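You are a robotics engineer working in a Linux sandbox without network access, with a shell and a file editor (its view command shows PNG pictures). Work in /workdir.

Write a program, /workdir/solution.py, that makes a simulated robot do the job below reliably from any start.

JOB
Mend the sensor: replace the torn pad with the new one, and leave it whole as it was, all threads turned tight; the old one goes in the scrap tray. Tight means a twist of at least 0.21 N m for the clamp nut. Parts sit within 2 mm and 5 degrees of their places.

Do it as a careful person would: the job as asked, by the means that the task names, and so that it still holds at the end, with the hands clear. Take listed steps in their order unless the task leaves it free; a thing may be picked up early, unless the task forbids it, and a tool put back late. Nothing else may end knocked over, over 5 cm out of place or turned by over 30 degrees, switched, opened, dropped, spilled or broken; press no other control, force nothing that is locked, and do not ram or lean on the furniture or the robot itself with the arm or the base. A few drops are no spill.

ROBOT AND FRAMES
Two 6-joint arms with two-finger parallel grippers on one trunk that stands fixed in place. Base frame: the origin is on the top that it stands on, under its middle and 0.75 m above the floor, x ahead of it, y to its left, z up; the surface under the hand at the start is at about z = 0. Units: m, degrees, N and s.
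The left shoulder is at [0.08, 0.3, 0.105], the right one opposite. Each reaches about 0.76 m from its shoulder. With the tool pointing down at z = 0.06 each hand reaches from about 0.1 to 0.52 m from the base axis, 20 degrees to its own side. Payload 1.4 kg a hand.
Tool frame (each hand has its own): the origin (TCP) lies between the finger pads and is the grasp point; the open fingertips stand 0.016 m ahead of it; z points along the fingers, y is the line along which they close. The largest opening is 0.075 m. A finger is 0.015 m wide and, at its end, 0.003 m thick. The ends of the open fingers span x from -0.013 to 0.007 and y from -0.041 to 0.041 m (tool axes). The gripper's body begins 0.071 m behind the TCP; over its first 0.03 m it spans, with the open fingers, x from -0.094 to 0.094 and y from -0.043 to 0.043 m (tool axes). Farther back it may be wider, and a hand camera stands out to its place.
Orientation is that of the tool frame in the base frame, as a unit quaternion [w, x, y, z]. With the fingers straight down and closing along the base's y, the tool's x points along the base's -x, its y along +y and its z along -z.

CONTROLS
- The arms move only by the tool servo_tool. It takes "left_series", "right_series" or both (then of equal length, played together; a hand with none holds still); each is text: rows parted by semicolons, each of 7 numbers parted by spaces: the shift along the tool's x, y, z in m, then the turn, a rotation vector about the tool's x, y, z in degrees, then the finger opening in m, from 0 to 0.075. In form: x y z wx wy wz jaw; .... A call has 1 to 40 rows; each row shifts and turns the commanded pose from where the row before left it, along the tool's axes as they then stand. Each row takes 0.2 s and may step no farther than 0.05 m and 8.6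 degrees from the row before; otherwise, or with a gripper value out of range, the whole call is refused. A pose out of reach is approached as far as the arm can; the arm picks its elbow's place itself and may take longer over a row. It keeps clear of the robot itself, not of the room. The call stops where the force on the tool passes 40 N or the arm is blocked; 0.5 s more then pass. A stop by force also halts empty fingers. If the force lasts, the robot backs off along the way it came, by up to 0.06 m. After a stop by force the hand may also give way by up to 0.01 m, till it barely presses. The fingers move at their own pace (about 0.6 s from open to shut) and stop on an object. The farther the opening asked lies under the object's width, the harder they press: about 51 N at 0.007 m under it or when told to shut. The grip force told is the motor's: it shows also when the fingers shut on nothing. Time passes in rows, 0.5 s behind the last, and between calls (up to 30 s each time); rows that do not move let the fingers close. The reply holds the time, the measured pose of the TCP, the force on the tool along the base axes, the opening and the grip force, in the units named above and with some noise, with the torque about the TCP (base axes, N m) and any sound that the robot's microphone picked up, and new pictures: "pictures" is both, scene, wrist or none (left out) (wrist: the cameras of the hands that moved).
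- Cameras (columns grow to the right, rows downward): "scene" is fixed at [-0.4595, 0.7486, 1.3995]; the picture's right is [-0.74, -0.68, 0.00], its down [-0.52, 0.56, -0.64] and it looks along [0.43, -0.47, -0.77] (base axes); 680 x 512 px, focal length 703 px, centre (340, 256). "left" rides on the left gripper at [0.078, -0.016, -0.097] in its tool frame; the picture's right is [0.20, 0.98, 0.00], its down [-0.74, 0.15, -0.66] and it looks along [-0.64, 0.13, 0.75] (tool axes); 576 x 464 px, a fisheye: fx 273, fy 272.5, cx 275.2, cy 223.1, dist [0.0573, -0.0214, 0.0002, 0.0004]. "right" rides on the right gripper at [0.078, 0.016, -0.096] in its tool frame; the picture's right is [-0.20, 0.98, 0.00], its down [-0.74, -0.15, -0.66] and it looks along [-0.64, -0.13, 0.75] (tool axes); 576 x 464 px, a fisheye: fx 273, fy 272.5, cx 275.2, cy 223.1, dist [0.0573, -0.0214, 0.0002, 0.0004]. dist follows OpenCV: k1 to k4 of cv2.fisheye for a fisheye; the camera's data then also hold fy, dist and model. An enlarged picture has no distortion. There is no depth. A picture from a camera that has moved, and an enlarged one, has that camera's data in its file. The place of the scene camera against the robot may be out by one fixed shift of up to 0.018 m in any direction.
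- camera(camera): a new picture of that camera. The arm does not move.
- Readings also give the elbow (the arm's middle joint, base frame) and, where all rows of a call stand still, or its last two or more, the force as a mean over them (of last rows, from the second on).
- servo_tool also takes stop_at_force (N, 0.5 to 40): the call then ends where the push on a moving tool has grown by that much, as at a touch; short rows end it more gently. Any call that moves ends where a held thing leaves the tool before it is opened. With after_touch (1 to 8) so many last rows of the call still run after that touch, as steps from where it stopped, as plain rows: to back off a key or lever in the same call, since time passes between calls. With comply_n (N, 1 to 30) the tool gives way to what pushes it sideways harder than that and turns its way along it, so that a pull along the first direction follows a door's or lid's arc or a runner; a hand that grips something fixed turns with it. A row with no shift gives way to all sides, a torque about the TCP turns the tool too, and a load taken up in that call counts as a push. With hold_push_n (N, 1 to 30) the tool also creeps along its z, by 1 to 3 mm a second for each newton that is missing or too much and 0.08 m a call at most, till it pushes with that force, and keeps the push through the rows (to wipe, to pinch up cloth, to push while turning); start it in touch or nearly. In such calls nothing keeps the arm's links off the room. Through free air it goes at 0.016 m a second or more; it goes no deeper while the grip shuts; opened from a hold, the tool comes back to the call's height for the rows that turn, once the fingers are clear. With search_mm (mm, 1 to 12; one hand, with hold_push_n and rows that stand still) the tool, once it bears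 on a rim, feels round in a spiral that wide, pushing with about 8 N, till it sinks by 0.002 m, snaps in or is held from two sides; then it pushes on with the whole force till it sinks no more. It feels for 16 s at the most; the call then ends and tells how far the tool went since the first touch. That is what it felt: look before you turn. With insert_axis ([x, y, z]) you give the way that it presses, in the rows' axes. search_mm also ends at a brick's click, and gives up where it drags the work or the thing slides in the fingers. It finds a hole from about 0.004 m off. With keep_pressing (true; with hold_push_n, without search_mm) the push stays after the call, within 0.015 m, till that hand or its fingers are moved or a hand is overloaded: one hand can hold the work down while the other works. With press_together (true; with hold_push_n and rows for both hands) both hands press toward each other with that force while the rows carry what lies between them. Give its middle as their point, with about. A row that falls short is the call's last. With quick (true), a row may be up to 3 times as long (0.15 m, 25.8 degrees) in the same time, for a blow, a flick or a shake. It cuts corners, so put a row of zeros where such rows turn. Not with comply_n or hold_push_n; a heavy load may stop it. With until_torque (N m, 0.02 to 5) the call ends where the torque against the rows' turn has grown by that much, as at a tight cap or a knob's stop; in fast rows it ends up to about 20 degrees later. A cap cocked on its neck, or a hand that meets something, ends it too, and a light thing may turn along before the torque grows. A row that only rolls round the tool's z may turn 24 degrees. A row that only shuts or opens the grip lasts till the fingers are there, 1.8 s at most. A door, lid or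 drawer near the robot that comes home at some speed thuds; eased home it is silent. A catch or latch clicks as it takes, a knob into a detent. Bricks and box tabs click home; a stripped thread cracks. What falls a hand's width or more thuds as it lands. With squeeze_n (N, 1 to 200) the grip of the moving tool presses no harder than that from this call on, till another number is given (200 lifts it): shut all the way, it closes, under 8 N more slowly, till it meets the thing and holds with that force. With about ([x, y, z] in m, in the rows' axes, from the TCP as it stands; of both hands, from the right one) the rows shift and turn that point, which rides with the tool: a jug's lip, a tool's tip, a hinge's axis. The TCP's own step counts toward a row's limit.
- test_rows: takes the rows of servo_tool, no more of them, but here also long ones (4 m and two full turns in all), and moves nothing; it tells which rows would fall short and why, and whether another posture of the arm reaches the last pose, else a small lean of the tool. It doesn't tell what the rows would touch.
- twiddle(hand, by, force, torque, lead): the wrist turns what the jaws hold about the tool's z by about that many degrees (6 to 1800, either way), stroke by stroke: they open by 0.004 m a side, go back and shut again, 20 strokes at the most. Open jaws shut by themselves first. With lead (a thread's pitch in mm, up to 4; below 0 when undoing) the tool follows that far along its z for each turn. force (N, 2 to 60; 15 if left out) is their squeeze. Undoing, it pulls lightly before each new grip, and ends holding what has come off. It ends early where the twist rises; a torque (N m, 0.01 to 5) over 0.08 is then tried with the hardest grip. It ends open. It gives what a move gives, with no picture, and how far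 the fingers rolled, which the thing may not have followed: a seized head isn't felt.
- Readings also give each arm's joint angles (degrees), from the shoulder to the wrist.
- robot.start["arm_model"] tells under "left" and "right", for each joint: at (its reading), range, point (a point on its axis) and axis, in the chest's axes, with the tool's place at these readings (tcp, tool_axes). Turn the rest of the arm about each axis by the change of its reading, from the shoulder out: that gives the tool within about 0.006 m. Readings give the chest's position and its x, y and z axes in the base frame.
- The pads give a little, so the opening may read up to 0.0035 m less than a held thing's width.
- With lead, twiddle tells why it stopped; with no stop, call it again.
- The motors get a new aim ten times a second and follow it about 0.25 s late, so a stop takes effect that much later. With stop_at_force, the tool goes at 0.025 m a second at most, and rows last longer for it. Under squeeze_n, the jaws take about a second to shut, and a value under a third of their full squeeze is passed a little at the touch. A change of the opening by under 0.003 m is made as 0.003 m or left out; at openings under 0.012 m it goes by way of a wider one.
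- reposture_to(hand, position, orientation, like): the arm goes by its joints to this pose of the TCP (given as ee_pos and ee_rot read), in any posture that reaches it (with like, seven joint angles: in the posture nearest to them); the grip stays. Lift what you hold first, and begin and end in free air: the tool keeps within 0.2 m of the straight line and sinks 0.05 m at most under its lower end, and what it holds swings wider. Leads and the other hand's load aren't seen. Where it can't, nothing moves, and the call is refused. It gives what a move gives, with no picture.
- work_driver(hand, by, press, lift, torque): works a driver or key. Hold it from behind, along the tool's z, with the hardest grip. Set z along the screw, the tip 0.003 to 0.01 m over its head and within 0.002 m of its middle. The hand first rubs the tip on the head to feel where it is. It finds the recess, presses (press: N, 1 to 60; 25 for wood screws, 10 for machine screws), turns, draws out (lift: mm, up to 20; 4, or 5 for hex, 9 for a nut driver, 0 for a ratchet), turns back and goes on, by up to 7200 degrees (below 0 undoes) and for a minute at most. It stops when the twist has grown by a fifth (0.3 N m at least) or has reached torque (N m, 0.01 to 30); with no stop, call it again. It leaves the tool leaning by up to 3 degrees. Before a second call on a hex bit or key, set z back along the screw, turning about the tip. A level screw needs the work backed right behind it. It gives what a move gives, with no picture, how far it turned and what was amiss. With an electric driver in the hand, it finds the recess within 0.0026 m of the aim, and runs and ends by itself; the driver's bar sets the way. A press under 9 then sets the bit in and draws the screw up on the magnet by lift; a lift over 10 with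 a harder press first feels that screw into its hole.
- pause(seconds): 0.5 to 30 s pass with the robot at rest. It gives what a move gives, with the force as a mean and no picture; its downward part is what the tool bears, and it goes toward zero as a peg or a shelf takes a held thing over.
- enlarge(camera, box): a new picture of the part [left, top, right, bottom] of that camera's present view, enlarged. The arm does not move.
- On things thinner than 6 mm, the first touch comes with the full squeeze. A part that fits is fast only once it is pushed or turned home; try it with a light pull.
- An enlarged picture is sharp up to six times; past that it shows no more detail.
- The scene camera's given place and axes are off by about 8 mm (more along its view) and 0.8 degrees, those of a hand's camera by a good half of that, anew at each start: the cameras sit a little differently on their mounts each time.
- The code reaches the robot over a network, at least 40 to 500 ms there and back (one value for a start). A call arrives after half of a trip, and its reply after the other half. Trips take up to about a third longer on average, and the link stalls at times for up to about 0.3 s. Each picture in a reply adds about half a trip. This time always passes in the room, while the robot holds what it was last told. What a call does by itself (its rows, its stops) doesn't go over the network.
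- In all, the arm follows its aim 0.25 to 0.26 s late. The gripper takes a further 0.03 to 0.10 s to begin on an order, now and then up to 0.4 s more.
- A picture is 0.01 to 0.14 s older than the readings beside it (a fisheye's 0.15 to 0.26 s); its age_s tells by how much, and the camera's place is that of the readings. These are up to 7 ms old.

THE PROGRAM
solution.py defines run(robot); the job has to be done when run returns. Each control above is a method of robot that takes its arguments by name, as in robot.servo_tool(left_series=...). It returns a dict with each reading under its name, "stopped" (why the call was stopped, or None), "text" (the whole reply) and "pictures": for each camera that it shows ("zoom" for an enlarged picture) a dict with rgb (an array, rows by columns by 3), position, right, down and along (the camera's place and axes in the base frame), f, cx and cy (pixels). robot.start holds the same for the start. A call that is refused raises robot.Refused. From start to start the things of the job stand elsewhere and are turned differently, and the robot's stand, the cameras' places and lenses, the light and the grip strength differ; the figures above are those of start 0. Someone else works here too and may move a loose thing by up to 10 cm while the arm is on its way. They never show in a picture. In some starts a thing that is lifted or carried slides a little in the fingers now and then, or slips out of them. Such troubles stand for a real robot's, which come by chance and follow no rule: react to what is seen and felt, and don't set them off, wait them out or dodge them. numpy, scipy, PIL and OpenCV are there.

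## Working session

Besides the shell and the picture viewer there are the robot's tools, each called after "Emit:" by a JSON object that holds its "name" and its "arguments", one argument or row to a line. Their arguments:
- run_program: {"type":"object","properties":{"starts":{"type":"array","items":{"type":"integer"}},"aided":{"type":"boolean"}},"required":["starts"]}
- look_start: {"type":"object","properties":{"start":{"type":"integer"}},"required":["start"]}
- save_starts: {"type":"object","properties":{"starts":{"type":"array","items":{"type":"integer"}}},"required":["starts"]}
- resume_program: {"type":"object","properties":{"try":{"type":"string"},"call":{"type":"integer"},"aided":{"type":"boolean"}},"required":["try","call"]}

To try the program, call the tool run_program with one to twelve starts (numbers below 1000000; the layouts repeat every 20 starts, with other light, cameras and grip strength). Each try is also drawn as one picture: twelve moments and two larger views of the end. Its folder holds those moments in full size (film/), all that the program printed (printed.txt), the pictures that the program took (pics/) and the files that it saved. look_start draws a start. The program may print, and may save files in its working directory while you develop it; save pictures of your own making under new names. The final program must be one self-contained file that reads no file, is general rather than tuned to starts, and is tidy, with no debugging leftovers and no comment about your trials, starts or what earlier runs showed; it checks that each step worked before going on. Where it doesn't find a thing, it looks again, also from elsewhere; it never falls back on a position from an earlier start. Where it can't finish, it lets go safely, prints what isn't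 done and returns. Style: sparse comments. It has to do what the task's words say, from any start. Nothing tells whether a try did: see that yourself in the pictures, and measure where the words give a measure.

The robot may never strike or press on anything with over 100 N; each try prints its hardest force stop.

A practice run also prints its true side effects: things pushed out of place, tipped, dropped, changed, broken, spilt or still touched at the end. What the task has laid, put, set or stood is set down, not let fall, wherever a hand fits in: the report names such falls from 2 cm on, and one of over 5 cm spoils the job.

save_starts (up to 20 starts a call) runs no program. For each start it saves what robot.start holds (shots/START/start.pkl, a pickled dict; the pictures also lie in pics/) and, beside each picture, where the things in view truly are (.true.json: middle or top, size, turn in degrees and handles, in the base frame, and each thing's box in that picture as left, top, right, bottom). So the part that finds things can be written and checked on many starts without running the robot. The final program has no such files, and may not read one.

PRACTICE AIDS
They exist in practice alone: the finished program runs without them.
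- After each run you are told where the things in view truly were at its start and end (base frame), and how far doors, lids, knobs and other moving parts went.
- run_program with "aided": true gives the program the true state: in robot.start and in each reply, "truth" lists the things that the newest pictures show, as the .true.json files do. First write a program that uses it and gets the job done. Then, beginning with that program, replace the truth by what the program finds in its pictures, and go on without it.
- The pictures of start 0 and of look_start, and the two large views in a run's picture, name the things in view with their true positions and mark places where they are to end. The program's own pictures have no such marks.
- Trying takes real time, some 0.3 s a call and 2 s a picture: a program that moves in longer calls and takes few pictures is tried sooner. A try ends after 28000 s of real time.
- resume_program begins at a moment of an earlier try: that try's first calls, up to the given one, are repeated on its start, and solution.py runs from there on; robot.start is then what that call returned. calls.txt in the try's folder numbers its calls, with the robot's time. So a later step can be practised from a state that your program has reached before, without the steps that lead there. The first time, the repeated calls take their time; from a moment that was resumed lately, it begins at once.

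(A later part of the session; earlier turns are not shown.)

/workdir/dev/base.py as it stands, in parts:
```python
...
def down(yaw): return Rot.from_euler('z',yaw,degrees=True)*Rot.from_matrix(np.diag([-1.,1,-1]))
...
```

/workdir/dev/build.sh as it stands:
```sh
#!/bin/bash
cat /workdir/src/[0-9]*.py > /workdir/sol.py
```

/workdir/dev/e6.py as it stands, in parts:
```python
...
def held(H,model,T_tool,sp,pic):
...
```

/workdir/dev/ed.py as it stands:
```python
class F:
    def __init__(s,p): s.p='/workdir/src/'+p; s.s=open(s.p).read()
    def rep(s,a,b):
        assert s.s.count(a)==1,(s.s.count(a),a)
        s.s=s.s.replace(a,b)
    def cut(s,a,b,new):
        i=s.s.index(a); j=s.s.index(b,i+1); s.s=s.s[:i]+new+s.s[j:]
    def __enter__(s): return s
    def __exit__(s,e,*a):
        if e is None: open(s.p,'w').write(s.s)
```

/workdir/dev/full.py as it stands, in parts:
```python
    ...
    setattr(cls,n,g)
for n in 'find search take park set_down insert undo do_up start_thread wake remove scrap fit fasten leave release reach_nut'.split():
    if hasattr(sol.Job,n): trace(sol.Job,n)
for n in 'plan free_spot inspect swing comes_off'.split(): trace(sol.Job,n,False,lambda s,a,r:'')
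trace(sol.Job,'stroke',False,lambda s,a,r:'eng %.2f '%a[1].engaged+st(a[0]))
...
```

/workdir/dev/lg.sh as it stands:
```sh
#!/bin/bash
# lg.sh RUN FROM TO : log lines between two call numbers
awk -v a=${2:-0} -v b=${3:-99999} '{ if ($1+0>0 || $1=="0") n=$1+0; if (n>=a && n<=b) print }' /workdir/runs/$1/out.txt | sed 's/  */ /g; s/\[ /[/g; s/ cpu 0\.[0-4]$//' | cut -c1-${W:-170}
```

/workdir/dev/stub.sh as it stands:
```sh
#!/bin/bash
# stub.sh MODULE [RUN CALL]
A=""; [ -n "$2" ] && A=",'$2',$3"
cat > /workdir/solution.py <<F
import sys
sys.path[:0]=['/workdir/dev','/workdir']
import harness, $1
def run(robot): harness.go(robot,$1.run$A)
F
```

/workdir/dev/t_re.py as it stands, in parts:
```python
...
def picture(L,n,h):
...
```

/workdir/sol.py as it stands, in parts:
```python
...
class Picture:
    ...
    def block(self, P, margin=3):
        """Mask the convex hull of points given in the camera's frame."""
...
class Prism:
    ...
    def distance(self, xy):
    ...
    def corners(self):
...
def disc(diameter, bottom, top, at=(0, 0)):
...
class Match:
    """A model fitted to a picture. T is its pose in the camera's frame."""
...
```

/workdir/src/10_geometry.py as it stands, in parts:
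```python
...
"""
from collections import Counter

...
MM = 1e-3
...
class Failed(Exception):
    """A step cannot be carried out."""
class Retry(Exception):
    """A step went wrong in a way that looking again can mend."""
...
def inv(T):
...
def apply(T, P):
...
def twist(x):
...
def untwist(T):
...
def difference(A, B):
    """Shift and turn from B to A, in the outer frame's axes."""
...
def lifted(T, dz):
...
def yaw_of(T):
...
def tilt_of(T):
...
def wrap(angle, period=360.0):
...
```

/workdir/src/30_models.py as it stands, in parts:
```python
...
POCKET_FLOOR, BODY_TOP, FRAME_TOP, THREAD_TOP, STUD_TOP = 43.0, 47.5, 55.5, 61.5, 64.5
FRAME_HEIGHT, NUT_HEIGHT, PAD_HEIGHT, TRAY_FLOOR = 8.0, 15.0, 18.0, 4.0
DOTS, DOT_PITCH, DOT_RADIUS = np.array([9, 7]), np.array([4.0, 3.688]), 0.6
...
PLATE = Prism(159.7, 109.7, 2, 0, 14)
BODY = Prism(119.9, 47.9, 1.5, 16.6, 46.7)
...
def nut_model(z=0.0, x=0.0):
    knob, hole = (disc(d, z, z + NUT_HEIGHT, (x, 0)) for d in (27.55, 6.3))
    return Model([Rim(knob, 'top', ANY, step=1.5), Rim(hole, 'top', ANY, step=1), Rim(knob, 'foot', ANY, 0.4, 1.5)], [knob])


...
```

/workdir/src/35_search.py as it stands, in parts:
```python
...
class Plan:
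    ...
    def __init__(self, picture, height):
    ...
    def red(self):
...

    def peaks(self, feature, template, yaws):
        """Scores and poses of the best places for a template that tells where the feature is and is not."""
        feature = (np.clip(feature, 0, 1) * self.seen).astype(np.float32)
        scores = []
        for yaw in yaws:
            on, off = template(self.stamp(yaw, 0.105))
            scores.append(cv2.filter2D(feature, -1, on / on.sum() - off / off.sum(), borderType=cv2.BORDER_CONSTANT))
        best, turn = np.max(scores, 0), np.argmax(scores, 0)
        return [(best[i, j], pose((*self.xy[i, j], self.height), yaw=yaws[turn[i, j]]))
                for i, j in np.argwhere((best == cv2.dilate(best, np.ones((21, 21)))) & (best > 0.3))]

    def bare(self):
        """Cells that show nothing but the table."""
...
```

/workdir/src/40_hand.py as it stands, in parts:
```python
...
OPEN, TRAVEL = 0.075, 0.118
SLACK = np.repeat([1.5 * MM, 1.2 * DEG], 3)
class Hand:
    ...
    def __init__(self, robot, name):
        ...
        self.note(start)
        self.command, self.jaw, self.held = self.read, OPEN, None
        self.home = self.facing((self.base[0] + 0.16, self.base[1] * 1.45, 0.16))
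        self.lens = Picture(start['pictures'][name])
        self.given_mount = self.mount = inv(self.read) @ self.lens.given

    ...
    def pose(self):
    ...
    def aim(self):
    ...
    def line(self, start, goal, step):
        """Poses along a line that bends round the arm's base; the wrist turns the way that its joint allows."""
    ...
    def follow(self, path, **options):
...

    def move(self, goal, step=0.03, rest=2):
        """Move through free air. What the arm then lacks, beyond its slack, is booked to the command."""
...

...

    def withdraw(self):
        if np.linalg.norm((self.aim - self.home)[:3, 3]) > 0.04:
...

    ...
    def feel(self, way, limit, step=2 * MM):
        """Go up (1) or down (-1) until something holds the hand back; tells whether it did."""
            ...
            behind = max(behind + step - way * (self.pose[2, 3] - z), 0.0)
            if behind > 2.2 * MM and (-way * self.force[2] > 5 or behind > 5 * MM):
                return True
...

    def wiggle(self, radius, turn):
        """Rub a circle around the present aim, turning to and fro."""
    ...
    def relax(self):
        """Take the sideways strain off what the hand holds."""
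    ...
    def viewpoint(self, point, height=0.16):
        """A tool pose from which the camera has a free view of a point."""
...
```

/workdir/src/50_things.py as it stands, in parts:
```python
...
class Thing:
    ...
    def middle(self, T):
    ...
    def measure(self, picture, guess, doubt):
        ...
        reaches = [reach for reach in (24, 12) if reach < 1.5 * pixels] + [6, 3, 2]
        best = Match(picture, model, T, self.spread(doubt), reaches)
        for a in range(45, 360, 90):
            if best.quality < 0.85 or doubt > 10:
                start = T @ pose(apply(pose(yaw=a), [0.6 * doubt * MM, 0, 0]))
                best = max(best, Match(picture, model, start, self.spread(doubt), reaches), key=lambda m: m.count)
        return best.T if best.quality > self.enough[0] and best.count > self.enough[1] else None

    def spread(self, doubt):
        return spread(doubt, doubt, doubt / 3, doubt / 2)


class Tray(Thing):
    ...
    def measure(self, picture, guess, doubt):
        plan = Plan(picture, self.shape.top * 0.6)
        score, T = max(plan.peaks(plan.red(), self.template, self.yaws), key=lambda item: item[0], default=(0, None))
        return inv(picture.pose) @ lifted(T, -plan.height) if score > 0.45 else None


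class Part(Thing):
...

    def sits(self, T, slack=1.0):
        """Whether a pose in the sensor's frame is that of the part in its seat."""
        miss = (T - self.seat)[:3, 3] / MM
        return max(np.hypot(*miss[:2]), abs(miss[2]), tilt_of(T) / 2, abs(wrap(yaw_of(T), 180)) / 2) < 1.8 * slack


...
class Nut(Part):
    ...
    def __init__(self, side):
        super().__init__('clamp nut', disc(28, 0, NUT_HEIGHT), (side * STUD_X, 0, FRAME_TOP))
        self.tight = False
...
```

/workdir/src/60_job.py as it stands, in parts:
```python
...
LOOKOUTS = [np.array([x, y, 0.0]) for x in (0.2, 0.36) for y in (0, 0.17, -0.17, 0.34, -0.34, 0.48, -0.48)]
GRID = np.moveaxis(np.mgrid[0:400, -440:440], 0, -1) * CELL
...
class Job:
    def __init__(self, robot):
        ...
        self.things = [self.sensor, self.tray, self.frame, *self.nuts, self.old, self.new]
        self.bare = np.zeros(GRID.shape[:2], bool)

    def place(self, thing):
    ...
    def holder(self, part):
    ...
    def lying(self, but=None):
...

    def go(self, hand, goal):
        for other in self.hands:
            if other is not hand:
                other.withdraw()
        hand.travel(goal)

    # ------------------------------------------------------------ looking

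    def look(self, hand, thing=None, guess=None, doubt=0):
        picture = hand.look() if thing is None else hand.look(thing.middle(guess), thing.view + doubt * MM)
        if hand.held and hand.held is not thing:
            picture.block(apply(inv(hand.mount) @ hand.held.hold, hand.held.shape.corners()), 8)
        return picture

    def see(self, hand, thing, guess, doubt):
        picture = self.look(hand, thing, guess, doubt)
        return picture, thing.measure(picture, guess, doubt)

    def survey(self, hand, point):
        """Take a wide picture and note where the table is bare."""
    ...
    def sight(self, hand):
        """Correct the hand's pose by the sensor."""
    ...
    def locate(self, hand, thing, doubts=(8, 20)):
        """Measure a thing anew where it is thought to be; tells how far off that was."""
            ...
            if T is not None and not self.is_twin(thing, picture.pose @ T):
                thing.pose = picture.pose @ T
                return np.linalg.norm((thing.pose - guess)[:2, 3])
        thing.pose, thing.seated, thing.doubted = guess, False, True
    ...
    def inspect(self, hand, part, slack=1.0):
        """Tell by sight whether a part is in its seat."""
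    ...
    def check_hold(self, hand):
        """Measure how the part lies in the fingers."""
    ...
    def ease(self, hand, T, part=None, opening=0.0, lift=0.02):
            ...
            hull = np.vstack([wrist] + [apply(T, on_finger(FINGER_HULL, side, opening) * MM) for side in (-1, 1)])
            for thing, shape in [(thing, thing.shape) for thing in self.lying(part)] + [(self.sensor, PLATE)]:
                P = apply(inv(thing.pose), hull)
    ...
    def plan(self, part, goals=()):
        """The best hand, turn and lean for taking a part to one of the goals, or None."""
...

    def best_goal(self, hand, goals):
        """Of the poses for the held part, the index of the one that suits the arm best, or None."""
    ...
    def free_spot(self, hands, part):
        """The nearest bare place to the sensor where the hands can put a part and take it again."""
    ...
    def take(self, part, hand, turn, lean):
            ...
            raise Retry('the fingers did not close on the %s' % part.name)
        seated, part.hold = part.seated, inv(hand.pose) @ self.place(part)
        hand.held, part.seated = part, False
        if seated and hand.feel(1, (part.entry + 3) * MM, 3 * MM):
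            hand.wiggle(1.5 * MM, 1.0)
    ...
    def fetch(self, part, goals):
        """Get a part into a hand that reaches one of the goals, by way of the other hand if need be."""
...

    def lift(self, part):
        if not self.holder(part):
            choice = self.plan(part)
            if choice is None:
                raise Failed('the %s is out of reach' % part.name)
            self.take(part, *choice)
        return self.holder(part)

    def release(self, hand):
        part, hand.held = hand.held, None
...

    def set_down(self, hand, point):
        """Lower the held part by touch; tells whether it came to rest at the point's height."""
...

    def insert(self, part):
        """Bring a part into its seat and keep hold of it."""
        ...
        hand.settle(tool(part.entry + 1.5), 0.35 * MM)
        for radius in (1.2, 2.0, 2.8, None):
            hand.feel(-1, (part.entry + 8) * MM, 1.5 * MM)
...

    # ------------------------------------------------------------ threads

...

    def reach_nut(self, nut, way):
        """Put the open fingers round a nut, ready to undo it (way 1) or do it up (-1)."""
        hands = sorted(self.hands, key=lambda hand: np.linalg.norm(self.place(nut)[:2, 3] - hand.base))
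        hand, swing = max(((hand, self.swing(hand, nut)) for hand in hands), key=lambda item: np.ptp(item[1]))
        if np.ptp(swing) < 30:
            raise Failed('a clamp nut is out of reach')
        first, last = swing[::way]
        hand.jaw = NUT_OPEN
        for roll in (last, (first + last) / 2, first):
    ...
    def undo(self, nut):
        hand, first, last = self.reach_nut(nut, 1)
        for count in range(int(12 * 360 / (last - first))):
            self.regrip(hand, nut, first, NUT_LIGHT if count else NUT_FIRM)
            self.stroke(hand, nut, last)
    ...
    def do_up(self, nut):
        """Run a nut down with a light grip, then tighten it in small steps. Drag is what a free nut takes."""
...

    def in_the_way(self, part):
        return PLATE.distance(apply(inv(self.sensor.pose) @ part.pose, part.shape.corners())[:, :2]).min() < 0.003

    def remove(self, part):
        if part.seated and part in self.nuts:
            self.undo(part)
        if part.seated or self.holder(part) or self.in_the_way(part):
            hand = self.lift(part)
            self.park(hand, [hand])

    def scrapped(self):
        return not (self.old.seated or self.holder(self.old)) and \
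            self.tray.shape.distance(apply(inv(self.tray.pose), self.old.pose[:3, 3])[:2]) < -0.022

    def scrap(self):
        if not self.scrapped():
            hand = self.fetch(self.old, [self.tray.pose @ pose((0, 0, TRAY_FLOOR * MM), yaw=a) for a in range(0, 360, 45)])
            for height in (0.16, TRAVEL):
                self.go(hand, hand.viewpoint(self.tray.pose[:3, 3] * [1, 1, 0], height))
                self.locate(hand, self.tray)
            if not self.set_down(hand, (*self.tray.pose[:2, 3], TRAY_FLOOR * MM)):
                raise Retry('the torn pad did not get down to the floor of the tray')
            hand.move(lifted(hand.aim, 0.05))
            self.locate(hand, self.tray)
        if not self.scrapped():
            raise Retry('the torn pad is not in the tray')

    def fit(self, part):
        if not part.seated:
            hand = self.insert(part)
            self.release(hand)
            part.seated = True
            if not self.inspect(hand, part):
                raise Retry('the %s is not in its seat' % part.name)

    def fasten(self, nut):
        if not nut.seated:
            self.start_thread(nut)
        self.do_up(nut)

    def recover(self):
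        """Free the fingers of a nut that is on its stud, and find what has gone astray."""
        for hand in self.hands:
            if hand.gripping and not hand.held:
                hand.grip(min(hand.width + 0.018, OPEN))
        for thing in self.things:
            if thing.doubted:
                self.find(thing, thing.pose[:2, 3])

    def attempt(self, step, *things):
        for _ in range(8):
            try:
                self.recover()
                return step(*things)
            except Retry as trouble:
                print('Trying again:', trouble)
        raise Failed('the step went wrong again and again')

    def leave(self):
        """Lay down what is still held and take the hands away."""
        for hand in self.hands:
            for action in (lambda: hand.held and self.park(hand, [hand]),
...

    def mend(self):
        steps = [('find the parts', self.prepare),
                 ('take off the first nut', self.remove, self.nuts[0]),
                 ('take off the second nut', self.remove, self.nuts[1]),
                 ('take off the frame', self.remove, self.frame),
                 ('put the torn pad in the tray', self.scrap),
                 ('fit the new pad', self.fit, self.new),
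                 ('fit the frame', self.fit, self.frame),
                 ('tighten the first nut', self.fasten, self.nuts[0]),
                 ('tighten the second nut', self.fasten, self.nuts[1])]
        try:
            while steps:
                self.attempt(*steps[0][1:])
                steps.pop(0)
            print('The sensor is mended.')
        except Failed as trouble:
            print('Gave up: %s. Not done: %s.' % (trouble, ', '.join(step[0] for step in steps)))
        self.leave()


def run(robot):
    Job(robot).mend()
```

```bash
cd /workdir; ls runs/ | tail -5; wc -l runs/013_start1/out.txt; dev/lg.sh 013_start1 0 9999 | grep -v -E ' (stroke|grip|settle|see) ' | head -90; cat dev/harness.py; cat dev/dbg.py
```

```text
010_start1
011_start1
012_start1
013_start1
013_start10
364 runs/013_start1/out.txt
 2 5.3 wake left
 3 5.3 find_fingers -> True [3.26 3.29 -11.05 0.33 0.01 -0.14]
 3 5.3 search sensor [0.26 0. 0. ] (left)
 10 18.6 wake right
 11 18.6 find_fingers -> True [-2.87 -5.93 7.81 0.2 -0.13 0.15]
 11 18.6 search sensor [0.28 0.05 0. ] (right)
 19 37.9 find scrap tray [0.33 -0.3 ]
 19 37.9 search scrap tray [0.33 -0.3 0. ] (left,right)
 22 41.3 find new pad [0.33 0.3 ]
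 22 41.3 search new pad [0.33 0.3 0. ] (left,right)
 26 46.5 remove clamp nut-
 26 46.5 undo clamp nut-
 26 46.5 reach_nut clamp nut- 1
 26 46.5 swing left clamp nut- -> (-110,110) 
 26 46.5 swing right clamp nut- -> (-110,110) 
 105 201.6 feel 1 0.007 -> False at [286.6 1.4 88.4 y56.7 t0.2] lag [0.3 0.9 -0.1 0.1 -0.2 0.6] w 26.7 F [-0.3 0.6 -3.1] M [-0.07 -0.01 -0.01]
 105 201.6 comes_off left clamp nut- -> True 
 105 201.6 park left (left)
 105 201.6 free_spot (left) clamp nut- -> [0.26 0.22] 
 108 207.4 free_spot (left) clamp nut- -> [0.26 0.22] 
 108 207.4 set_down left (0.255,0.219,0)
 121 224.1 feel -1 0.03 -> True at [255.4 220.8 15.1 y-19.6 t1.1] lag [-0.1 -1.8 -3.6 -0.4 0.2 0.4] w 26.7 F [2.7 -1. 9.4] M [0.05 0.02 0.02]
 121 224.1 release left
 125 228.3 remove clamp nut+
 125 228.3 undo clamp nut+
 125 228.3 reach_nut clamp nut+ 1
 125 228.3 swing left clamp nut+ -> (-110,110) 
 125 228.3 swing right clamp nut+ -> (-110,-60) 
 203 385.5 feel 1 0.007 -> False at [261.6 89.1 89.1 y63.2 t0.2] lag [1. 2. 3.3 0.2 0.1 0.9] w 26.7 F [-0.9 0.4 -2.6] M [-0.03 0.02 -0.08]
 203 385.5 comes_off left clamp nut+ -> True 
 203 385.5 park left (left)
 203 385.5 free_spot (left) clamp nut+ -> [0.18 -0.02] 
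 206 394.5 free_spot (left) clamp nut+ -> [0.18 -0.02] 
 206 394.5 set_down left (0.18,-0.0165,0)
 218 410.0 feel -1 0.03 -> True at [178.8 -15.8 20.0 y-72.7 t0.4] lag [0.7 0.3 -4.6 0.2 -0.2 0.1] w 26.7 F [1.3 -2.6 11. ] M [-0.01 0.04 0.02]
 218 410.0 release left
 222 414.1 remove clamp frame
 222 414.1 plan clamp frame -> (left,180,0) 
 222 414.1 take clamp frame left 180 0
 227 420.1 inspect left clamp frame 1.5 -> True 
 230 422.6 inspect left clamp frame 1.5 -> True 
 242 438.3 feel 1 0.02 0.003 -> False at [275.7 46.1 88.3 y-74.6 t0.1] lag [-2. 0.9 3. 0.2 -0.3 0.7] w 53.5 F [0.6 0.7 -3.7] M [-0.07 0.02 -0.06]
 242 438.3 park left (left)
 242 438.3 free_spot (left) clamp frame -> [0.23 0.33] 
 245 444.4 free_spot (left) clamp frame -> [0.22 0.35] 
 245 444.4 set_down left (0.222,0.3525,0)
 257 459.7 feel -1 0.03 -> True at [220.7 353.7 17.5 y29.3 t0.2] lag [1.2 -1. -3.1 -0.4 -0.6 0.8] w 53.5 F [1. -0.2 9.9] M [0.3 0. -0.02]
 257 459.7 release left
 261 463.8 scrap
 261 463.8 plan torn pad (..) -> (right,0,0) 
 261 463.8 take torn pad right 0 0
 267 476.8 inspect right torn pad 1.5 -> True 
 270 479.0 inspect right torn pad 1.5 -> True 
 276 487.6 feel 1 0.0075 0.003 -> False at [276.7 49.6 78.7 y105.2 t1.2] lag [-0.7 -2.1 -0.7 -0.4 -0.1 0.4] w 28.6 F [-3.8 -6.3 -3.2] M [0.06 0.06 -0.03]
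 281 496.8 set_down right (0.367,-0.2351,0.004)
 295 515.4 feel -1 0.03 -> True at [365.8 -233.8 26.6 y89.8 t1.7] lag [0.6 -1.6 -2.7 -0.5 -0.2 -0.4] w 28.6 F [0.4 -0.2 6.7] M [0.17 0.22 0.03]
 295 515.4 release right
 301 521.1 fit new pad
 301 521.1 insert new pad
 301 521.1 plan new pad ([274.8 46.7 43.0 y105.3 t0.0],[274.8 46.7 43.0 y-74.7 t0.0]) -> (left,0,0) 
 301 521.1 take new pad left 0 0
 338 569.6 feel -1 0.0125 0.0015 -> True at [273.6 49.3 70.5 y-74.2 t2.4] lag [0.4 -0.1 -1.6 0.2 -0. 0.2] w 28.4 F [3.4 -3.8 5.4] M [0.02 0.13 0.07]
 338 569.6 release left
 343 573.8 inspect left new pad -> False 
Trying again: the new pad is not in its seat
 343 573.8 fit new pad
 343 573.8 insert new pad
 343 573.8 plan new pad ([274.8 46.7 43.0 y105.3 t0.0],[274.8 46.7 43.0 y-74.7 t0.0]) -> (left,180,0) 
 343 573.8 take new pad left 180 0
 371 601.8 feel -1 0.0125 0.0015 -> True at [273.9 48.3 69.8 y-74.7 t2.2] lag [1.1 0.3 -2.2 0.1 -0.2 1.2] w 28.6 F [2. -1.9 5.7] M [0.05 0.12 -0.05]
 371 601.8 release left
 376 606.0 inspect left new pad -> False 
Trying again: the new pad is not in its seat
 376 606.0 fit new pad
 376 606.0 insert new pad
 376 606.0 plan new pad ([274.8 46.7 43.0 y105.3 t0.0],[274.8 46.7 43.0 y-74.7 t0.0]) -> (left,180,0) 
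 376 606.0 take new pad left 180 0
 405 634.8 feel -1 0.0125 0.0015 -> True at [274.1 50.6 70.3 y-74.3 t2.1] lag [0.7 -1.1 -2.4 0.1 -0.3 0.5] w 28.6 F [3.5 -5.5 7.1] M [0.05 0.2 0.04]
 405 634.8 release left
 410 639.0 inspect left new pad -> False 
Trying again: the new pad is not in its seat
 410 639.0 fit new pad
 410 639.0 insert new pad
 410 639.0 plan new pad ([274.8 46.7 43.0 y105.3 t0.0],[274.8 46.7 43.0 y-74.7 t0.0]) -> (left,180,0) 
 410 639.0 take new pad left 180 0
 440 668.6 feel -1 0.0125 0.0015 -> True at [273.5 49.5 71.0 y-74.4 t2.5] lag [0.7 -1.1 -3.1 -0.1 -0.3 0.7] w 28.4 F [2.4 -1.6 5.3] M [-0.03 0.14 0.02]
 440 668.6 release left
 445 672.8 inspect left new pad -> False 
Trying again: the new pad is not in its seat
 445 672.8 fit new pad
"""Dev only: wraps the robot, logs every call and reply, sends prints to a file; can replay an earlier log."""
import pickle, sys, time, traceback, cv2, numpy as np, contextlib
def pack(r):
    o=dict(r); o['pictures']={}
    for k,p in (r.get('pictures') or {}).items():
        q=dict(p); q['rgb']=cv2.imencode('.png',np.ascontiguousarray(p['rgb']),[cv2.IMWRITE_PNG_COMPRESSION,1])[1]; o['pictures'][k]=q
    return o
def load(d):
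    out=[]
    with open(d+'/log.pkl','rb') as f:
        while True:
            try: n,kw,r=pickle.load(f)
            except EOFError: break
            for p in r.get('pictures',{}).values(): p['rgb']=cv2.imdecode(p['rgb'],1)
            out.append((n,kw,r))
    return out
class Ended(BaseException): pass
class Proxy:
    def __init__(s,robot,script=()):
        s._r=robot; s._script=script; s.start=script[0][2] if script else robot.start
        s.Refused=robot.Refused if robot else ValueError; s._f=open('log.pkl','wb') if robot else None; s.n=0; s.clock=0
        s._log('start',{},s.start)
    def _log(s,n,kw,r):
        if s._f: pickle.dump((n,kw,pack(r)),s._f); s._f.flush()
    def __getattr__(s,n):
        def g(**kw):
            if s.n+1<len(s._script):
                name,_,r=s._script[s.n+1]
                assert name==n,'replay differs at call %d: %s for %s'%(s.n+1,n,name)
                if s.n+2==len(s._script): print('--- live from here')
            elif s._r is None: raise Ended
            else: r=getattr(s._r,n)(**kw)
            s.n+=1; s.clock=r.get('clock',s.clock); s._log(n,kw,r); return r
        return g
def go(robot,fn,replay=None,upto=None):
    with open('out.txt','w',buffering=1) as f, contextlib.redirect_stdout(f):
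        t=time.time()
        try: fn(Proxy(robot,load('/workdir/runs/'+replay)[:upto+1] if replay else ()))
        except Exception: traceback.print_exc(file=f); print('CRASH',file=sys.stderr)
        print('real %.0f s'%(time.time()-t))
import numpy as np, cv2
from sol import *
np.set_printoptions(precision=2,suppress=True,linewidth=170)
def show(T): x=untwist(T); return np.r_[x[:3]*1000,np.degrees(x[3:])].round(2)
def sx(x): return np.r_[x[:3]*1000,np.degrees(x[3:])].round(2)
def truth(r,name): return [t for t in r['truth'] if t['name']==name]
def draw(*ms,k=1,blocked=True):
    pic=ms[0].picture
    im=pic.rgb.astype(np.uint8).copy()
    if blocked: cv2.drawContours(im,cv2.findContours(pic.blocked.copy(),cv2.RETR_LIST,cv2.CHAIN_APPROX_NONE)[0],-1,(90,90,0),1)
    im=cv2.resize(im,None,fx=k,fy=k,interpolation=cv2.INTER_CUBIC)
    for m in ms:
        for g,u in zip(m.good,pic.project(apply(m.T,m.rows[:,:3]))):
            cv2.circle(im,tuple(((u+.5)*k-.5).round().astype(int).tolist()),1,(0,255,0) if g else (255,0,0),-1)
    cv2.putText(im,' '.join('%.2f'%m.quality for m in ms),(5,im.shape[0]-8),0,.6,(255,255,0),1)
    return im
def sheet(ims,path='/workdir/dev/z.png',cols=3,cell=None):
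    if cell: ims=[cv2.resize(i,(cell,int(i.shape[0]*cell/i.shape[1])),interpolation=cv2.INTER_AREA) for i in ims]
    h=max(i.shape[0] for i in ims); w=max(i.shape[1] for i in ims); S=np.zeros((h*((len(ims)+cols-1)//cols),w*min(cols,len(ims)),3),np.uint8)
    for k,i in enumerate(ims): S[k//cols*h:k//cols*h+i.shape[0],k%cols*w:k%cols*w+i.shape[1]]=i
    cv2.imwrite(path,S[...,::-1])
class Fake:
    def __init__(s,start): s.start=start
def brief(r): return ' | '.join(l for l in r['text'].split('\n') if not l.startswith(('chest','left_e','right_e','left_j','right_j','left joints','right joints')))
```

View /workdir/start0/pics/000_scene.png

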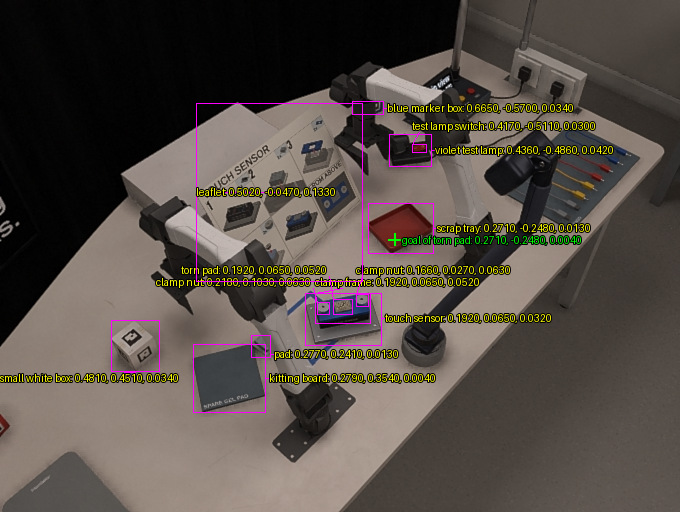

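```bash
cd /workdir; cp -r src src_v1; cat > /tmp/e1.py <<'E'
from ed import F
with F('30_models.py') as f:
    f.rep("knob, hole = (disc(d, z, z + NUT_HEIGHT, (x, 0)) for d in (27.55, 6.3))","knob, hole = (disc(d, z + NUT_BOSS, z + NUT_HEIGHT, (x, 0)) for d in (27.55, 6.3))")
    f.rep("FRAME_HEIGHT, NUT_HEIGHT, PAD_HEIGHT, TRAY_FLOOR = 8.0, 15.0, 18.0, 4.0","FRAME_HEIGHT, NUT_BOSS, NUT_HEIGHT, PAD_HEIGHT, TRAY_FLOOR = 8.0, 3.0, 15.0, 18.0, 4.0")
with F('35_search.py') as f:
    f.rep("feature = (np.clip(feature, 0, 1) * self.seen).astype(np.float32)","feature = np.where(self.seen, np.clip(feature, 0, 1), hidden).astype(np.float32)")
    f.rep("def peaks(self, feature, template, yaws):","def peaks(self, feature, template, yaws, hidden=0.0):")
with F('50_things.py') as f:
    f.rep('''
    def spread(self, doubt):
        return spread(doubt, doubt, doubt, 0.01)
''','')
    f.rep('''
    def spread(self, doubt):
        return spread(doubt, doubt, doubt / 3, doubt / 2)
''','')
    f.rep("        best = Match(picture, model, T, self.spread(doubt), reaches)\n","        prior = spread(doubt, doubt, doubt / 3, doubt / 2)\n        best = Match(picture, model, T, prior, reaches)\n")
    f.rep("Match(picture, model, start, self.spread(doubt), reaches)","Match(picture, model, start, prior, reaches)")
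    f.rep("plan.peaks(plan.red(), self.template, self.yaws), key","plan.peaks(plan.red(), self.template, self.yaws, 0.4), key")
    f.rep('''        return max(np.hypot(*miss[:2]), abs(miss[2]), tilt_of(T) / 2, abs(wrap(yaw_of(T), 180)) / 2) < 1.8 * slack
''','''        return max(np.hypot(*miss[:2]) / 3, abs(miss[2]) / 2.3, tilt_of(T) / 3, abs(wrap(yaw_of(T), 180)) / 5) < slack
''')
with F('40_hand.py') as f:
    f.rep("        self.command, self.jaw, self.held = self.read, OPEN, None\n","        self.command, self.jaw, self.held = self.read, OPEN, None\n        self.drag = {way: deque([2.5], 3) for way in (-1, 1)}\n")
    f.cut("    def move(self, goal","    def withdraw",'''    def move(self, goal, step=0.03, rest=2, raised=lambda T: T):
        """Move through free air. What the arm then lacks, beyond its slack, is booked to the command."""
        shift = difference(goal, self.aim)[:3]
        self.follow([raised(T) for T in self.line(self.aim, goal, step)] + [goal] * rest)
        lag = untwist(inv(self.command) @ self.read)
        self.command = self.command @ twist(lag - np.clip(lag, -SLACK, SLACK))
        if abs(shift[2]) > max(0.008, 2 * np.hypot(*shift[:2])):
            self.drag[np.sign(shift[2])].append(-np.sign(shift[2]) * self.force[2])

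    def travel(self, goal, floor=lambda T: TRAVEL):
        """Straight up, across no lower than floor tells for each pose, and straight down."""
        def raised(T):
            return lifted(T, max(floor(T) - T[2, 3], 0))
        if np.linalg.norm(difference(goal, self.aim) * [1, 1, 0, 0.05, 0.05, 0.05]) > 0.02:
            if floor(self.aim) > self.aim[2, 3] + 3 * MM:
                self.move(raised(self.aim), 0.008, 1)
            self.move(raised(goal), 0.02 if self.held else 0.03, 2, raised)
            if goal[2, 3] >= floor(goal):
                return
        self.move(goal, 0.008)

''')
    f.rep("if behind > 2.2 * MM and (-way * self.force[2] > 5 or behind > 5 * MM):","if behind > 8 * MM or behind > 1.2 * MM and -way * self.force[2] > np.median(self.drag[way]) + 4:")
with F('10_geometry.py') as f:
    f.rep("from collections import Counter","from collections import Counter, deque")
with F('60_job.py') as f:
    f.cut("    def go(self","    # ------------------------------------------------------------ looking",'''    def go(self, hand, goal):
        for other in self.hands:
            if other is not hand:
                other.withdraw()
        hand.travel(goal, lambda T: self.floor(hand.held, T))

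    def floor(self, part, T):
        """The least height for a travelling hand. A part is carried low, except over the sensor."""
        if part is None:
            return TRAVEL
        P = apply(inv(self.sensor.pose) @ T @ part.hold, part.shape.corners())
        return T[2, 3] - P[:, 2].min() + np.interp(BODY.distance(P[:, :2]).min(), [0.035, 0.075], [0.084, 0.042])

''')
    f.rep('''.shape.corners()), 8)
        return picture
''','''.shape.corners()), 8)
        for part in self.lying() if thing is self.sensor else ():
            if isinstance(part, Part) and self.in_the_way(part):
                picture.block(apply(inv(picture.pose) @ part.pose, part.shape.corners()), 8)
        return picture
''')
    f.rep("+ [(self.sensor, PLATE)]:","+ [(self.sensor, PLATE), (self.sensor, BODY)]:")
    f.rep('''        seated, part.hold = part.seated, inv(hand.pose) @ self.place(part)
        hand.held, part.seated = part, False
        if seated and hand.feel''','''        caught, part.hold = self.in_the_way(part), inv(hand.pose) @ self.place(part)
        hand.held, part.seated = part, False
        if caught and hand.feel''')
    f.cut("    def set_down(self","    def insert(",'''    def hover(self, hand, point):
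        """Bring the held part over a point, turned as suits the arm. Gives the pose for it there, or None."""
        goals = [pose(point, yaw=yaw) for yaw in range(0, 360, 30)]
        best = self.best_goal(hand, goals)
        if best is None:
            return None
        self.go(hand, lifted(goals[best], 0.038) @ inv(hand.held.hold))
        return goals[best]

    def set_down(self, hand, point):
        """Lower the held part by touch; tells whether it came to rest at the point's height."""
        part, goal = hand.held, self.hover(hand, point)
        if goal is None:
            return False
        self.check_hold(hand)
        hand.move(lifted(goal, 0.016) @ inv(part.hold), 0.005)
        if not hand.feel(-1, 0.035) or (hand.pose @ part.hold)[2, 3] > point[2] + 0.012:
            return False
        self.release(hand)
        self.locate(hand, part)
        return True

    def find_room(self, hand, hands, part):
        """Look for bare table where all of the given hands reach a part."""
        near = np.mean([hand.home[:2, 3] for hand in hands], 0)
        for point in sorted(LOOKOUTS, key=lambda p: np.linalg.norm(p[:2] - near))[:6]:
            spot = self.free_spot(hands, part)
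            self.survey(hand, point if spot is None else np.r_[spot, 0])
            if spot is not None and self.free_spot(hands, part) is not None:
                return
        raise Failed('there is no room for the %s' % part.name)

    def park(self, hand, hands):
        part = hand.held
        for _ in range(4):
            if self.free_spot(hands, part) is None:
                self.find_room(hand, hands, part)
            spot = self.free_spot(hands, part)
            if self.set_down(hand, (*spot, 0)):
                return
            self.bare[np.linalg.norm(GRID - spot, axis=-1) < 0.03] = False
        raise Failed('the %s could not be set down' % part.name)

''')
    f.cut("        for radius in (1.2, 2.0, 2.8, None):","    # ------------------------------------------------------------ threads",'''        for radius in (1.5, 2.2, 3.0, None):
            hand.feel(-1, (part.entry + 8) * MM, 1.5 * MM)
            self.check_hold(hand)
            self.sight(hand)
            if part.is_in(inv(self.sensor.pose) @ hand.pose @ part.hold):
                return hand
            if radius:
                hand.relax()
                hand.wiggle(radius * MM, radius)
        raise Retry('the %s does not go in' % part.name)

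''')
    f.rep('''    def reach_nut(self, nut, way):
        """Put the open fingers round a nut, ready to undo it (way 1) or do it up (-1)."""
        hands = sorted(self.hands, key=lambda hand: np.linalg.norm(self.place(nut)[:2, 3] - hand.base))
        hand, swing = max(((hand, self.swing(hand, nut)) for hand in hands), key=lambda item: np.ptp(item[1]))
        if np.ptp(swing) < 30:
            raise Failed('a clamp nut is out of reach')
        first, last = swing[::way]
''','''    def hand_for(self, nut):
        hands = sorted(self.hands, key=lambda hand: np.linalg.norm(self.place(nut)[:2, 3] - hand.base))
        hand = max(hands, key=lambda hand: np.ptp(self.swing(hand, nut)))
        if np.ptp(self.swing(hand, nut)) < 30:
            raise Failed('a clamp nut is out of reach')
        return hand

    def reach_nut(self, nut, way):
        """Put the open fingers round a nut, ready to undo it (way 1) or do it up (-1)."""
        hand = self.hand_for(nut)
        first, last = self.swing(hand, nut)[::way]
''')
    f.rep("        hand, first, last = self.reach_nut(nut, 1)\n","        hand, first, last = self.reach_nut(nut, 1)\n        nut.tight = False\n")
    f.cut("    def in_the_way(self","    def fit(self",'''    def in_the_way(self, part):
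        if part.seated or self.holder(part):
            return True
        return PLATE.distance(apply(inv(self.sensor.pose) @ part.pose, part.shape.corners())[:, :2]).min() < 0.003

    def remove(self, part):
        if not self.holder(part):
            screwed = part.seated and part in self.nuts
            hand = self.hand_for(part) if screwed else self.choose(part)[0]
            self.find_room(hand, [hand], part)
            if screwed:
                self.undo(part)
        hand = self.lift(part)
        self.park(hand, [hand])

    def scrapped(self):
        return not (self.old.seated or self.holder(self.old)) and \\
            self.tray.shape.distance(apply(inv(self.tray.pose), self.old.pose[:3, 3])[:2]) < -0.022

    def scrap(self):
        hand = self.fetch(self.old, [self.tray.pose @ pose((0, 0, TRAY_FLOOR * MM), yaw=a) for a in range(0, 360, 45)])
        self.hover(hand, (*self.tray.pose[:2, 3], TRAY_FLOOR * MM))
        if self.locate(hand, self.tray) > 0.025:
            raise Retry('the tray has been moved')
        if not self.set_down(hand, (*self.tray.pose[:2, 3], TRAY_FLOOR * MM)):
            raise Retry('the torn pad did not get down to the floor of the tray')
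        self.check_tray()

    def check_tray(self):
        hand = min(self.hands, key=lambda hand: np.linalg.norm(self.tray.pose[:2, 3] - hand.base))
        self.go(hand, hand.viewpoint(self.tray.pose[:3, 3] * [1, 1, 0], TRAVEL))
        self.locate(hand, self.tray)
        self.locate(hand, self.old)

''')
    f.cut("    def fit(self","    def fasten",'''    def fit(self, part):
        hand = self.insert(part)
        self.release(hand)
        part.seated = True
        if not self.inspect(hand, part):
            raise Retry('the %s is not in its seat' % part.name)

''')
    f.rep('''        self.do_up(nut)

    def recover''','''        self.do_up(nut)

    def check(self):
        """Look the finished work over."""
        self.check_tray()
        hand = min(self.hands, key=lambda hand: np.linalg.norm(self.sensor.pose[:2, 3] - hand.base))
        self.go(hand, hand.viewpoint(self.sensor.middle(self.sensor.pose), 0.125))
        self.inspect(hand, self.new, 1.5)
        self.checked = True

    def pending(self):
        """The steps that are left, in their order."""
        if self.new.pose is None:
            return [('find the parts and mend the sensor', self.prepare)]
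        above = [] if self.new.seated and self.frame.seated else self.nuts if self.new.seated else [*self.nuts, self.frame]
        steps = [('take off the ' + part.name, self.remove, part) for part in above if self.in_the_way(part)]
        steps += [('put the torn pad in the tray', self.scrap)] * (not self.scrapped())
        steps += [('fit the ' + part.name, self.fit, part) for part in (self.new, self.frame) if not part.seated or part in above]
        steps += [('tighten the ' + nut.name, self.fasten, nut) for nut in self.nuts if not nut.tight or above]
        self.checked &= not steps
        return steps + [('check the work', self.check)] * (not self.checked)

    def recover''')
    f.cut("    def attempt(self","    def leave(","")
    f.cut("    def mend(self","def run(",'''    def mend(self):
        tries = Counter()
        try:
            while self.pending():
                try:
                    self.recover()
                    for words, step, *things in self.pending()[:1]:
                        tries[words] += 1
                        if tries[words] > 10:
                            raise Failed('a step went wrong again and again')
                        step(*things)
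                except Retry as trouble:
                    print('Looking again:', trouble)
                    tries[None] += 1
                    if tries[None] > 40:
                        raise Failed('too much went wrong')
            print('The sensor is mended.')
        except Failed as trouble:
            print('Gave up: %s. Not done: %s.' % (trouble, ', '.join(step[0] for step in self.pending())))
        self.leave()


''')
    f.rep("        self.bare = np.zeros(GRID.shape[:2], bool)\n","        self.bare, self.checked = np.zeros(GRID.shape[:2], bool), False\n")
    f.cut("    def lift(self","    def release",'''    def lift(self, part):
        if not self.holder(part):
            self.take(part, *self.choose(part))
        return self.holder(part)

''')
    f.rep("    def best_goal(",'''    def choose(self, part):
        choice = self.plan(part)
        if choice is None:
            raise Failed('the %s is out of reach' % part.name)
        return choice

    def best_goal(''')
with F('50_things.py') as f:
    f.rep('''    def sits(self, T, slack=1.0):
        """Whether''','''    def is_in(self, T):
        """Whether a held part, at a pose in the sensor's frame, has passed the rim of its seat."""
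        return self.sits(T)

    def sits(self, T, slack=1.0):
        """Whether''')
    f.rep("super().__init__('clamp nut', disc(28","super().__init__('clamp nut', disc(28")
    f.rep('''    def sits(self, T, slack=1.0):
        miss = (T - self.seat)[:3, 3] / MM
        return max(np.hypot(*miss[:2]), abs(miss[2]) * 0.8)''','''    def is_in(self, T):
        return self.sits(T) and T[2, 3] < (THREAD_TOP + 2) * MM

    def sits(self, T, slack=1.0):
        miss = (T - self.seat)[:3, 3] / MM
        return max(np.hypot(*miss[:2]), abs(miss[2]) * 0.8)''')
E
PYTHONPATH=dev python3 /tmp/e1.py && dev/build.sh && python3 -c "import sol" && cat dev/t_nut.py dev/t_re.py
```

```text
import sys; sys.path[:0]=['/workdir/dev','/workdir']
from t_re import *
ims=[]
for d in sys.argv[1:]:
    L,rows=load(d)
    for n,(h,name,v) in rows.items():
        if 'nut' not in name or v[0] is None: continue
        H,pic=picture(L,n,h); G=min(tr(L,n,'clamp nut'),key=lambda T:np.linalg.norm(T[:2,3]*1000-np.array(v[:2],float)))
        nu=Nut(1); T=nu.measure(pic,G,20)
        if T is None: print(n,'none'); continue
        W=pic.pose@T
        m=Match(pic,nu.model(),T,spread(4,4,8,.01),(6,3,2,2)); sd=np.sqrt(np.diag(np.linalg.inv(m.information)))
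        print(d,n,'q %.2f'%m.quality,m.count,'tilt',show(pose(R=m.pose[:3,:3]))[3:5],'shift',show(inv(T)@m.T)[:3],'sd',sx(sd)[:5])
        u=pic.project(m.T[:3,3][None])[0].astype(int); ims.append(draw(m)[max(u[1]-110,0):u[1]+110,max(u[0]-110,0):u[0]+110])
sheet([cv2.resize(i,None,fx=1.5,fy=1.5) for i in ims],cols=4)
"""re-measure logged zoom pictures: t_re.py RUN n..."""
import sys,time; sys.path[:0]=['/workdir/dev','/workdir']
from dbg import *; import harness, sol, re
def load(d):
    L=harness.load('/workdir/runs/'+d); out=open('/workdir/runs/'+d+'/out.txt').read(); rows={}
    for m in re.finditer(r'^ *(\d+) .*?see (\w) (.*?) (\d+) .*?(?:\[([-\d.]+) ([-\d.]+) ([-\d.]+) y([-\d.]+) t[\d.]+\]|NONE)',out,re.M): rows[int(m[1])]=(m[2],m[3],m.groups()[4:])
    return L,rows
def picture(L,n,h):
    H=Hand(Fake(L[0][2]),{'l':'left','r':'right'}[h]); k=n
    while 'left_width' not in L[k][2]: k-=1
    H.note(L[k][2]); return H,H.prepare(list(L[n][2]['pictures'].values())[0])
def tr(L,n,name):
    return [pose([*t['centre'][:2],t['centre'][2]-t['size'][2]/2],yaw=t['yaw']) for t in L[n][2]['truth'] if t['name']==name]
if __name__=='__main__':
  ims=[]
  for d,ns in(('013_start1',(227,230,248,261)),('013_start10',(432,442,448,477,479))):
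    L,rows=load(d)
    for n in ns:
        H,pic=picture(L,n,rows[n][0]); G=inv(pic.pose)@tr(L,n,'clamp frame')[0]
        fr=Frame(); nuts=[Nut(-1),Nut(1)]
        for u in nuts: u.seated=False
        S=Sensor(fr,nuts); T=fr.measure(pic,pic.pose@G,20); m=Match(pic,fr.model(),T,spread(4,4,2,2),(6,3,2)); ims.append(draw(m))
        if n in(227,230,477,479):
            Ts=S.measure(pic,pic.pose@T@pose((0,0,-.0475)),6); print(n,'rel',show(inv(Ts@fr.seat)@m.T),m.quality)
        else: print(n,m.quality)
  sheet(ims,cols=3,cell=620)
```

```bash
cd /workdir; cat > /tmp/e2.py <<'E'
from ed import F
with F('60_job.py') as f:
    f.rep("                thing.pose = picture.pose @ T\n                return","                thing.pose, thing.doubted = picture.pose @ T, False\n                return")
    f.rep("        part.seated = True\n        if not self.inspect","        part.seated = part.doubted = True\n        if not self.inspect")
E
PYTHONPATH=dev python3 /tmp/e2.py && dev/build.sh; python3 dev/t_nut.py 013_start1 013_start10; sed -i "s/'find search take park set_down insert undo do_up start_thread wake remove scrap fit fasten leave release reach_nut'/'find take park set_down insert undo do_up start_thread wake remove scrap fit fasten leave release find_room check'/; s/'plan free_spot inspect swing comes_off'/'plan inspect comes_off hand_for'/" dev/full.py
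```

```text
013_start1 110 q 0.86 59 tilt [0.57 1.86] shift [-0.23  0.45 -0.55] sd [0.6  1.2  1.38 1.27 1.06]
013_start1 125 q 0.81 74 tilt [-0.39  2.27] shift [-0.01 -0.04  0.03] sd [0.35 0.74 0.9  0.98 1.01]
013_start1 208 q 0.80 57 tilt [-0.06  1.21] shift [-0.02  0.02 -0.04] sd [0.62 1.14 1.35 1.21 1.11]
013_start1 222 q 0.89 80 tilt [-0.97  2.11] shift [ 0.14 -0.4   0.48] sd [0.36 0.67 0.84 0.97 1.  ]
114 none
013_start10 128 q 0.89 78 tilt [-1.61  1.94] shift [ 0.12 -0.05  0.12] sd [0.77 0.43 0.9  0.95 0.91]
211 none
013_start10 225 q 0.88 76 tilt [ 4.53 -3.38] shift [-0.05  0.02  0.  ] sd [0.33 0.69 0.77 0.94 0.92]
```

View /workdir/dev/z.png

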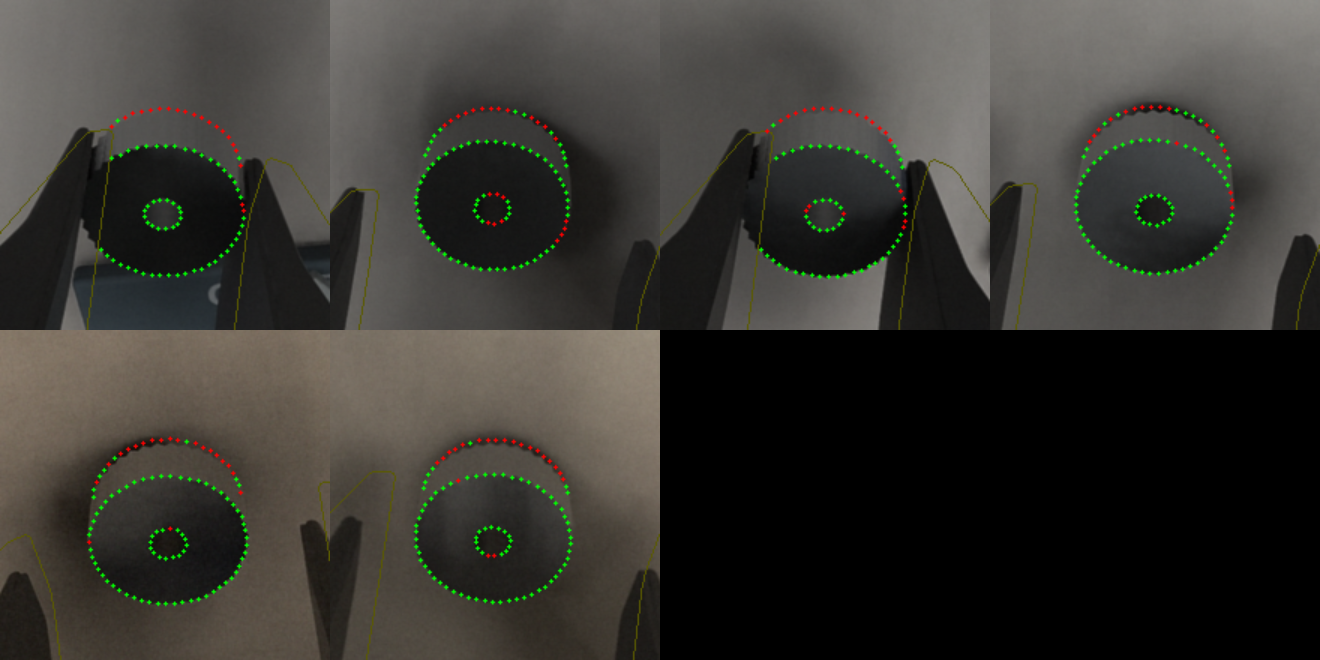

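```bash
cd /workdir; sed -i 's/= 8.0, 3.0, 15.0, 18.0, 4.0/= 8.0, 4.2, 15.0, 18.0, 4.0/' src/30_models.py; dev/build.sh; python3 dev/t_nut.py 013_start1 013_start10; dev/stub.sh full; nproc
```

```text
013_start1 110 q 0.89 63 tilt [0.29 2.12] shift [-0.11  0.23 -0.29] sd [0.49 0.97 1.12 1.09 1.04]
013_start1 125 q 0.88 86 tilt [-0.51  2.54] shift [-0.02  0.   -0.02] sd [0.3  0.58 0.72 0.85 0.96]
013_start1 208 q 0.87 68 tilt [-0.03  2.23] shift [-0.01  0.01 -0.01] sd [0.5  0.83 1.   0.94 1.05]
013_start1 222 q 0.96 93 tilt [-0.35  1.56] shift [-0.1   0.13 -0.2 ] sd [0.33 0.53 0.7  0.92 1.07]
013_start10 114 q 0.84 62 tilt [-1.43  3.75] shift [-0.17  0.07 -0.17] sd [1.19 0.46 1.24 0.96 1.09]
013_start10 128 q 0.95 93 tilt [-1.07  1.95] shift [-0.04 -0.01 -0.04] sd [0.57 0.35 0.71 0.92 0.81]
211 none
013_start10 225 q 0.96 93 tilt [ 4.43 -3.95] shift [-0.01  0.07 -0.06] sd [0.27 0.53 0.62 0.81 0.89]
2
```

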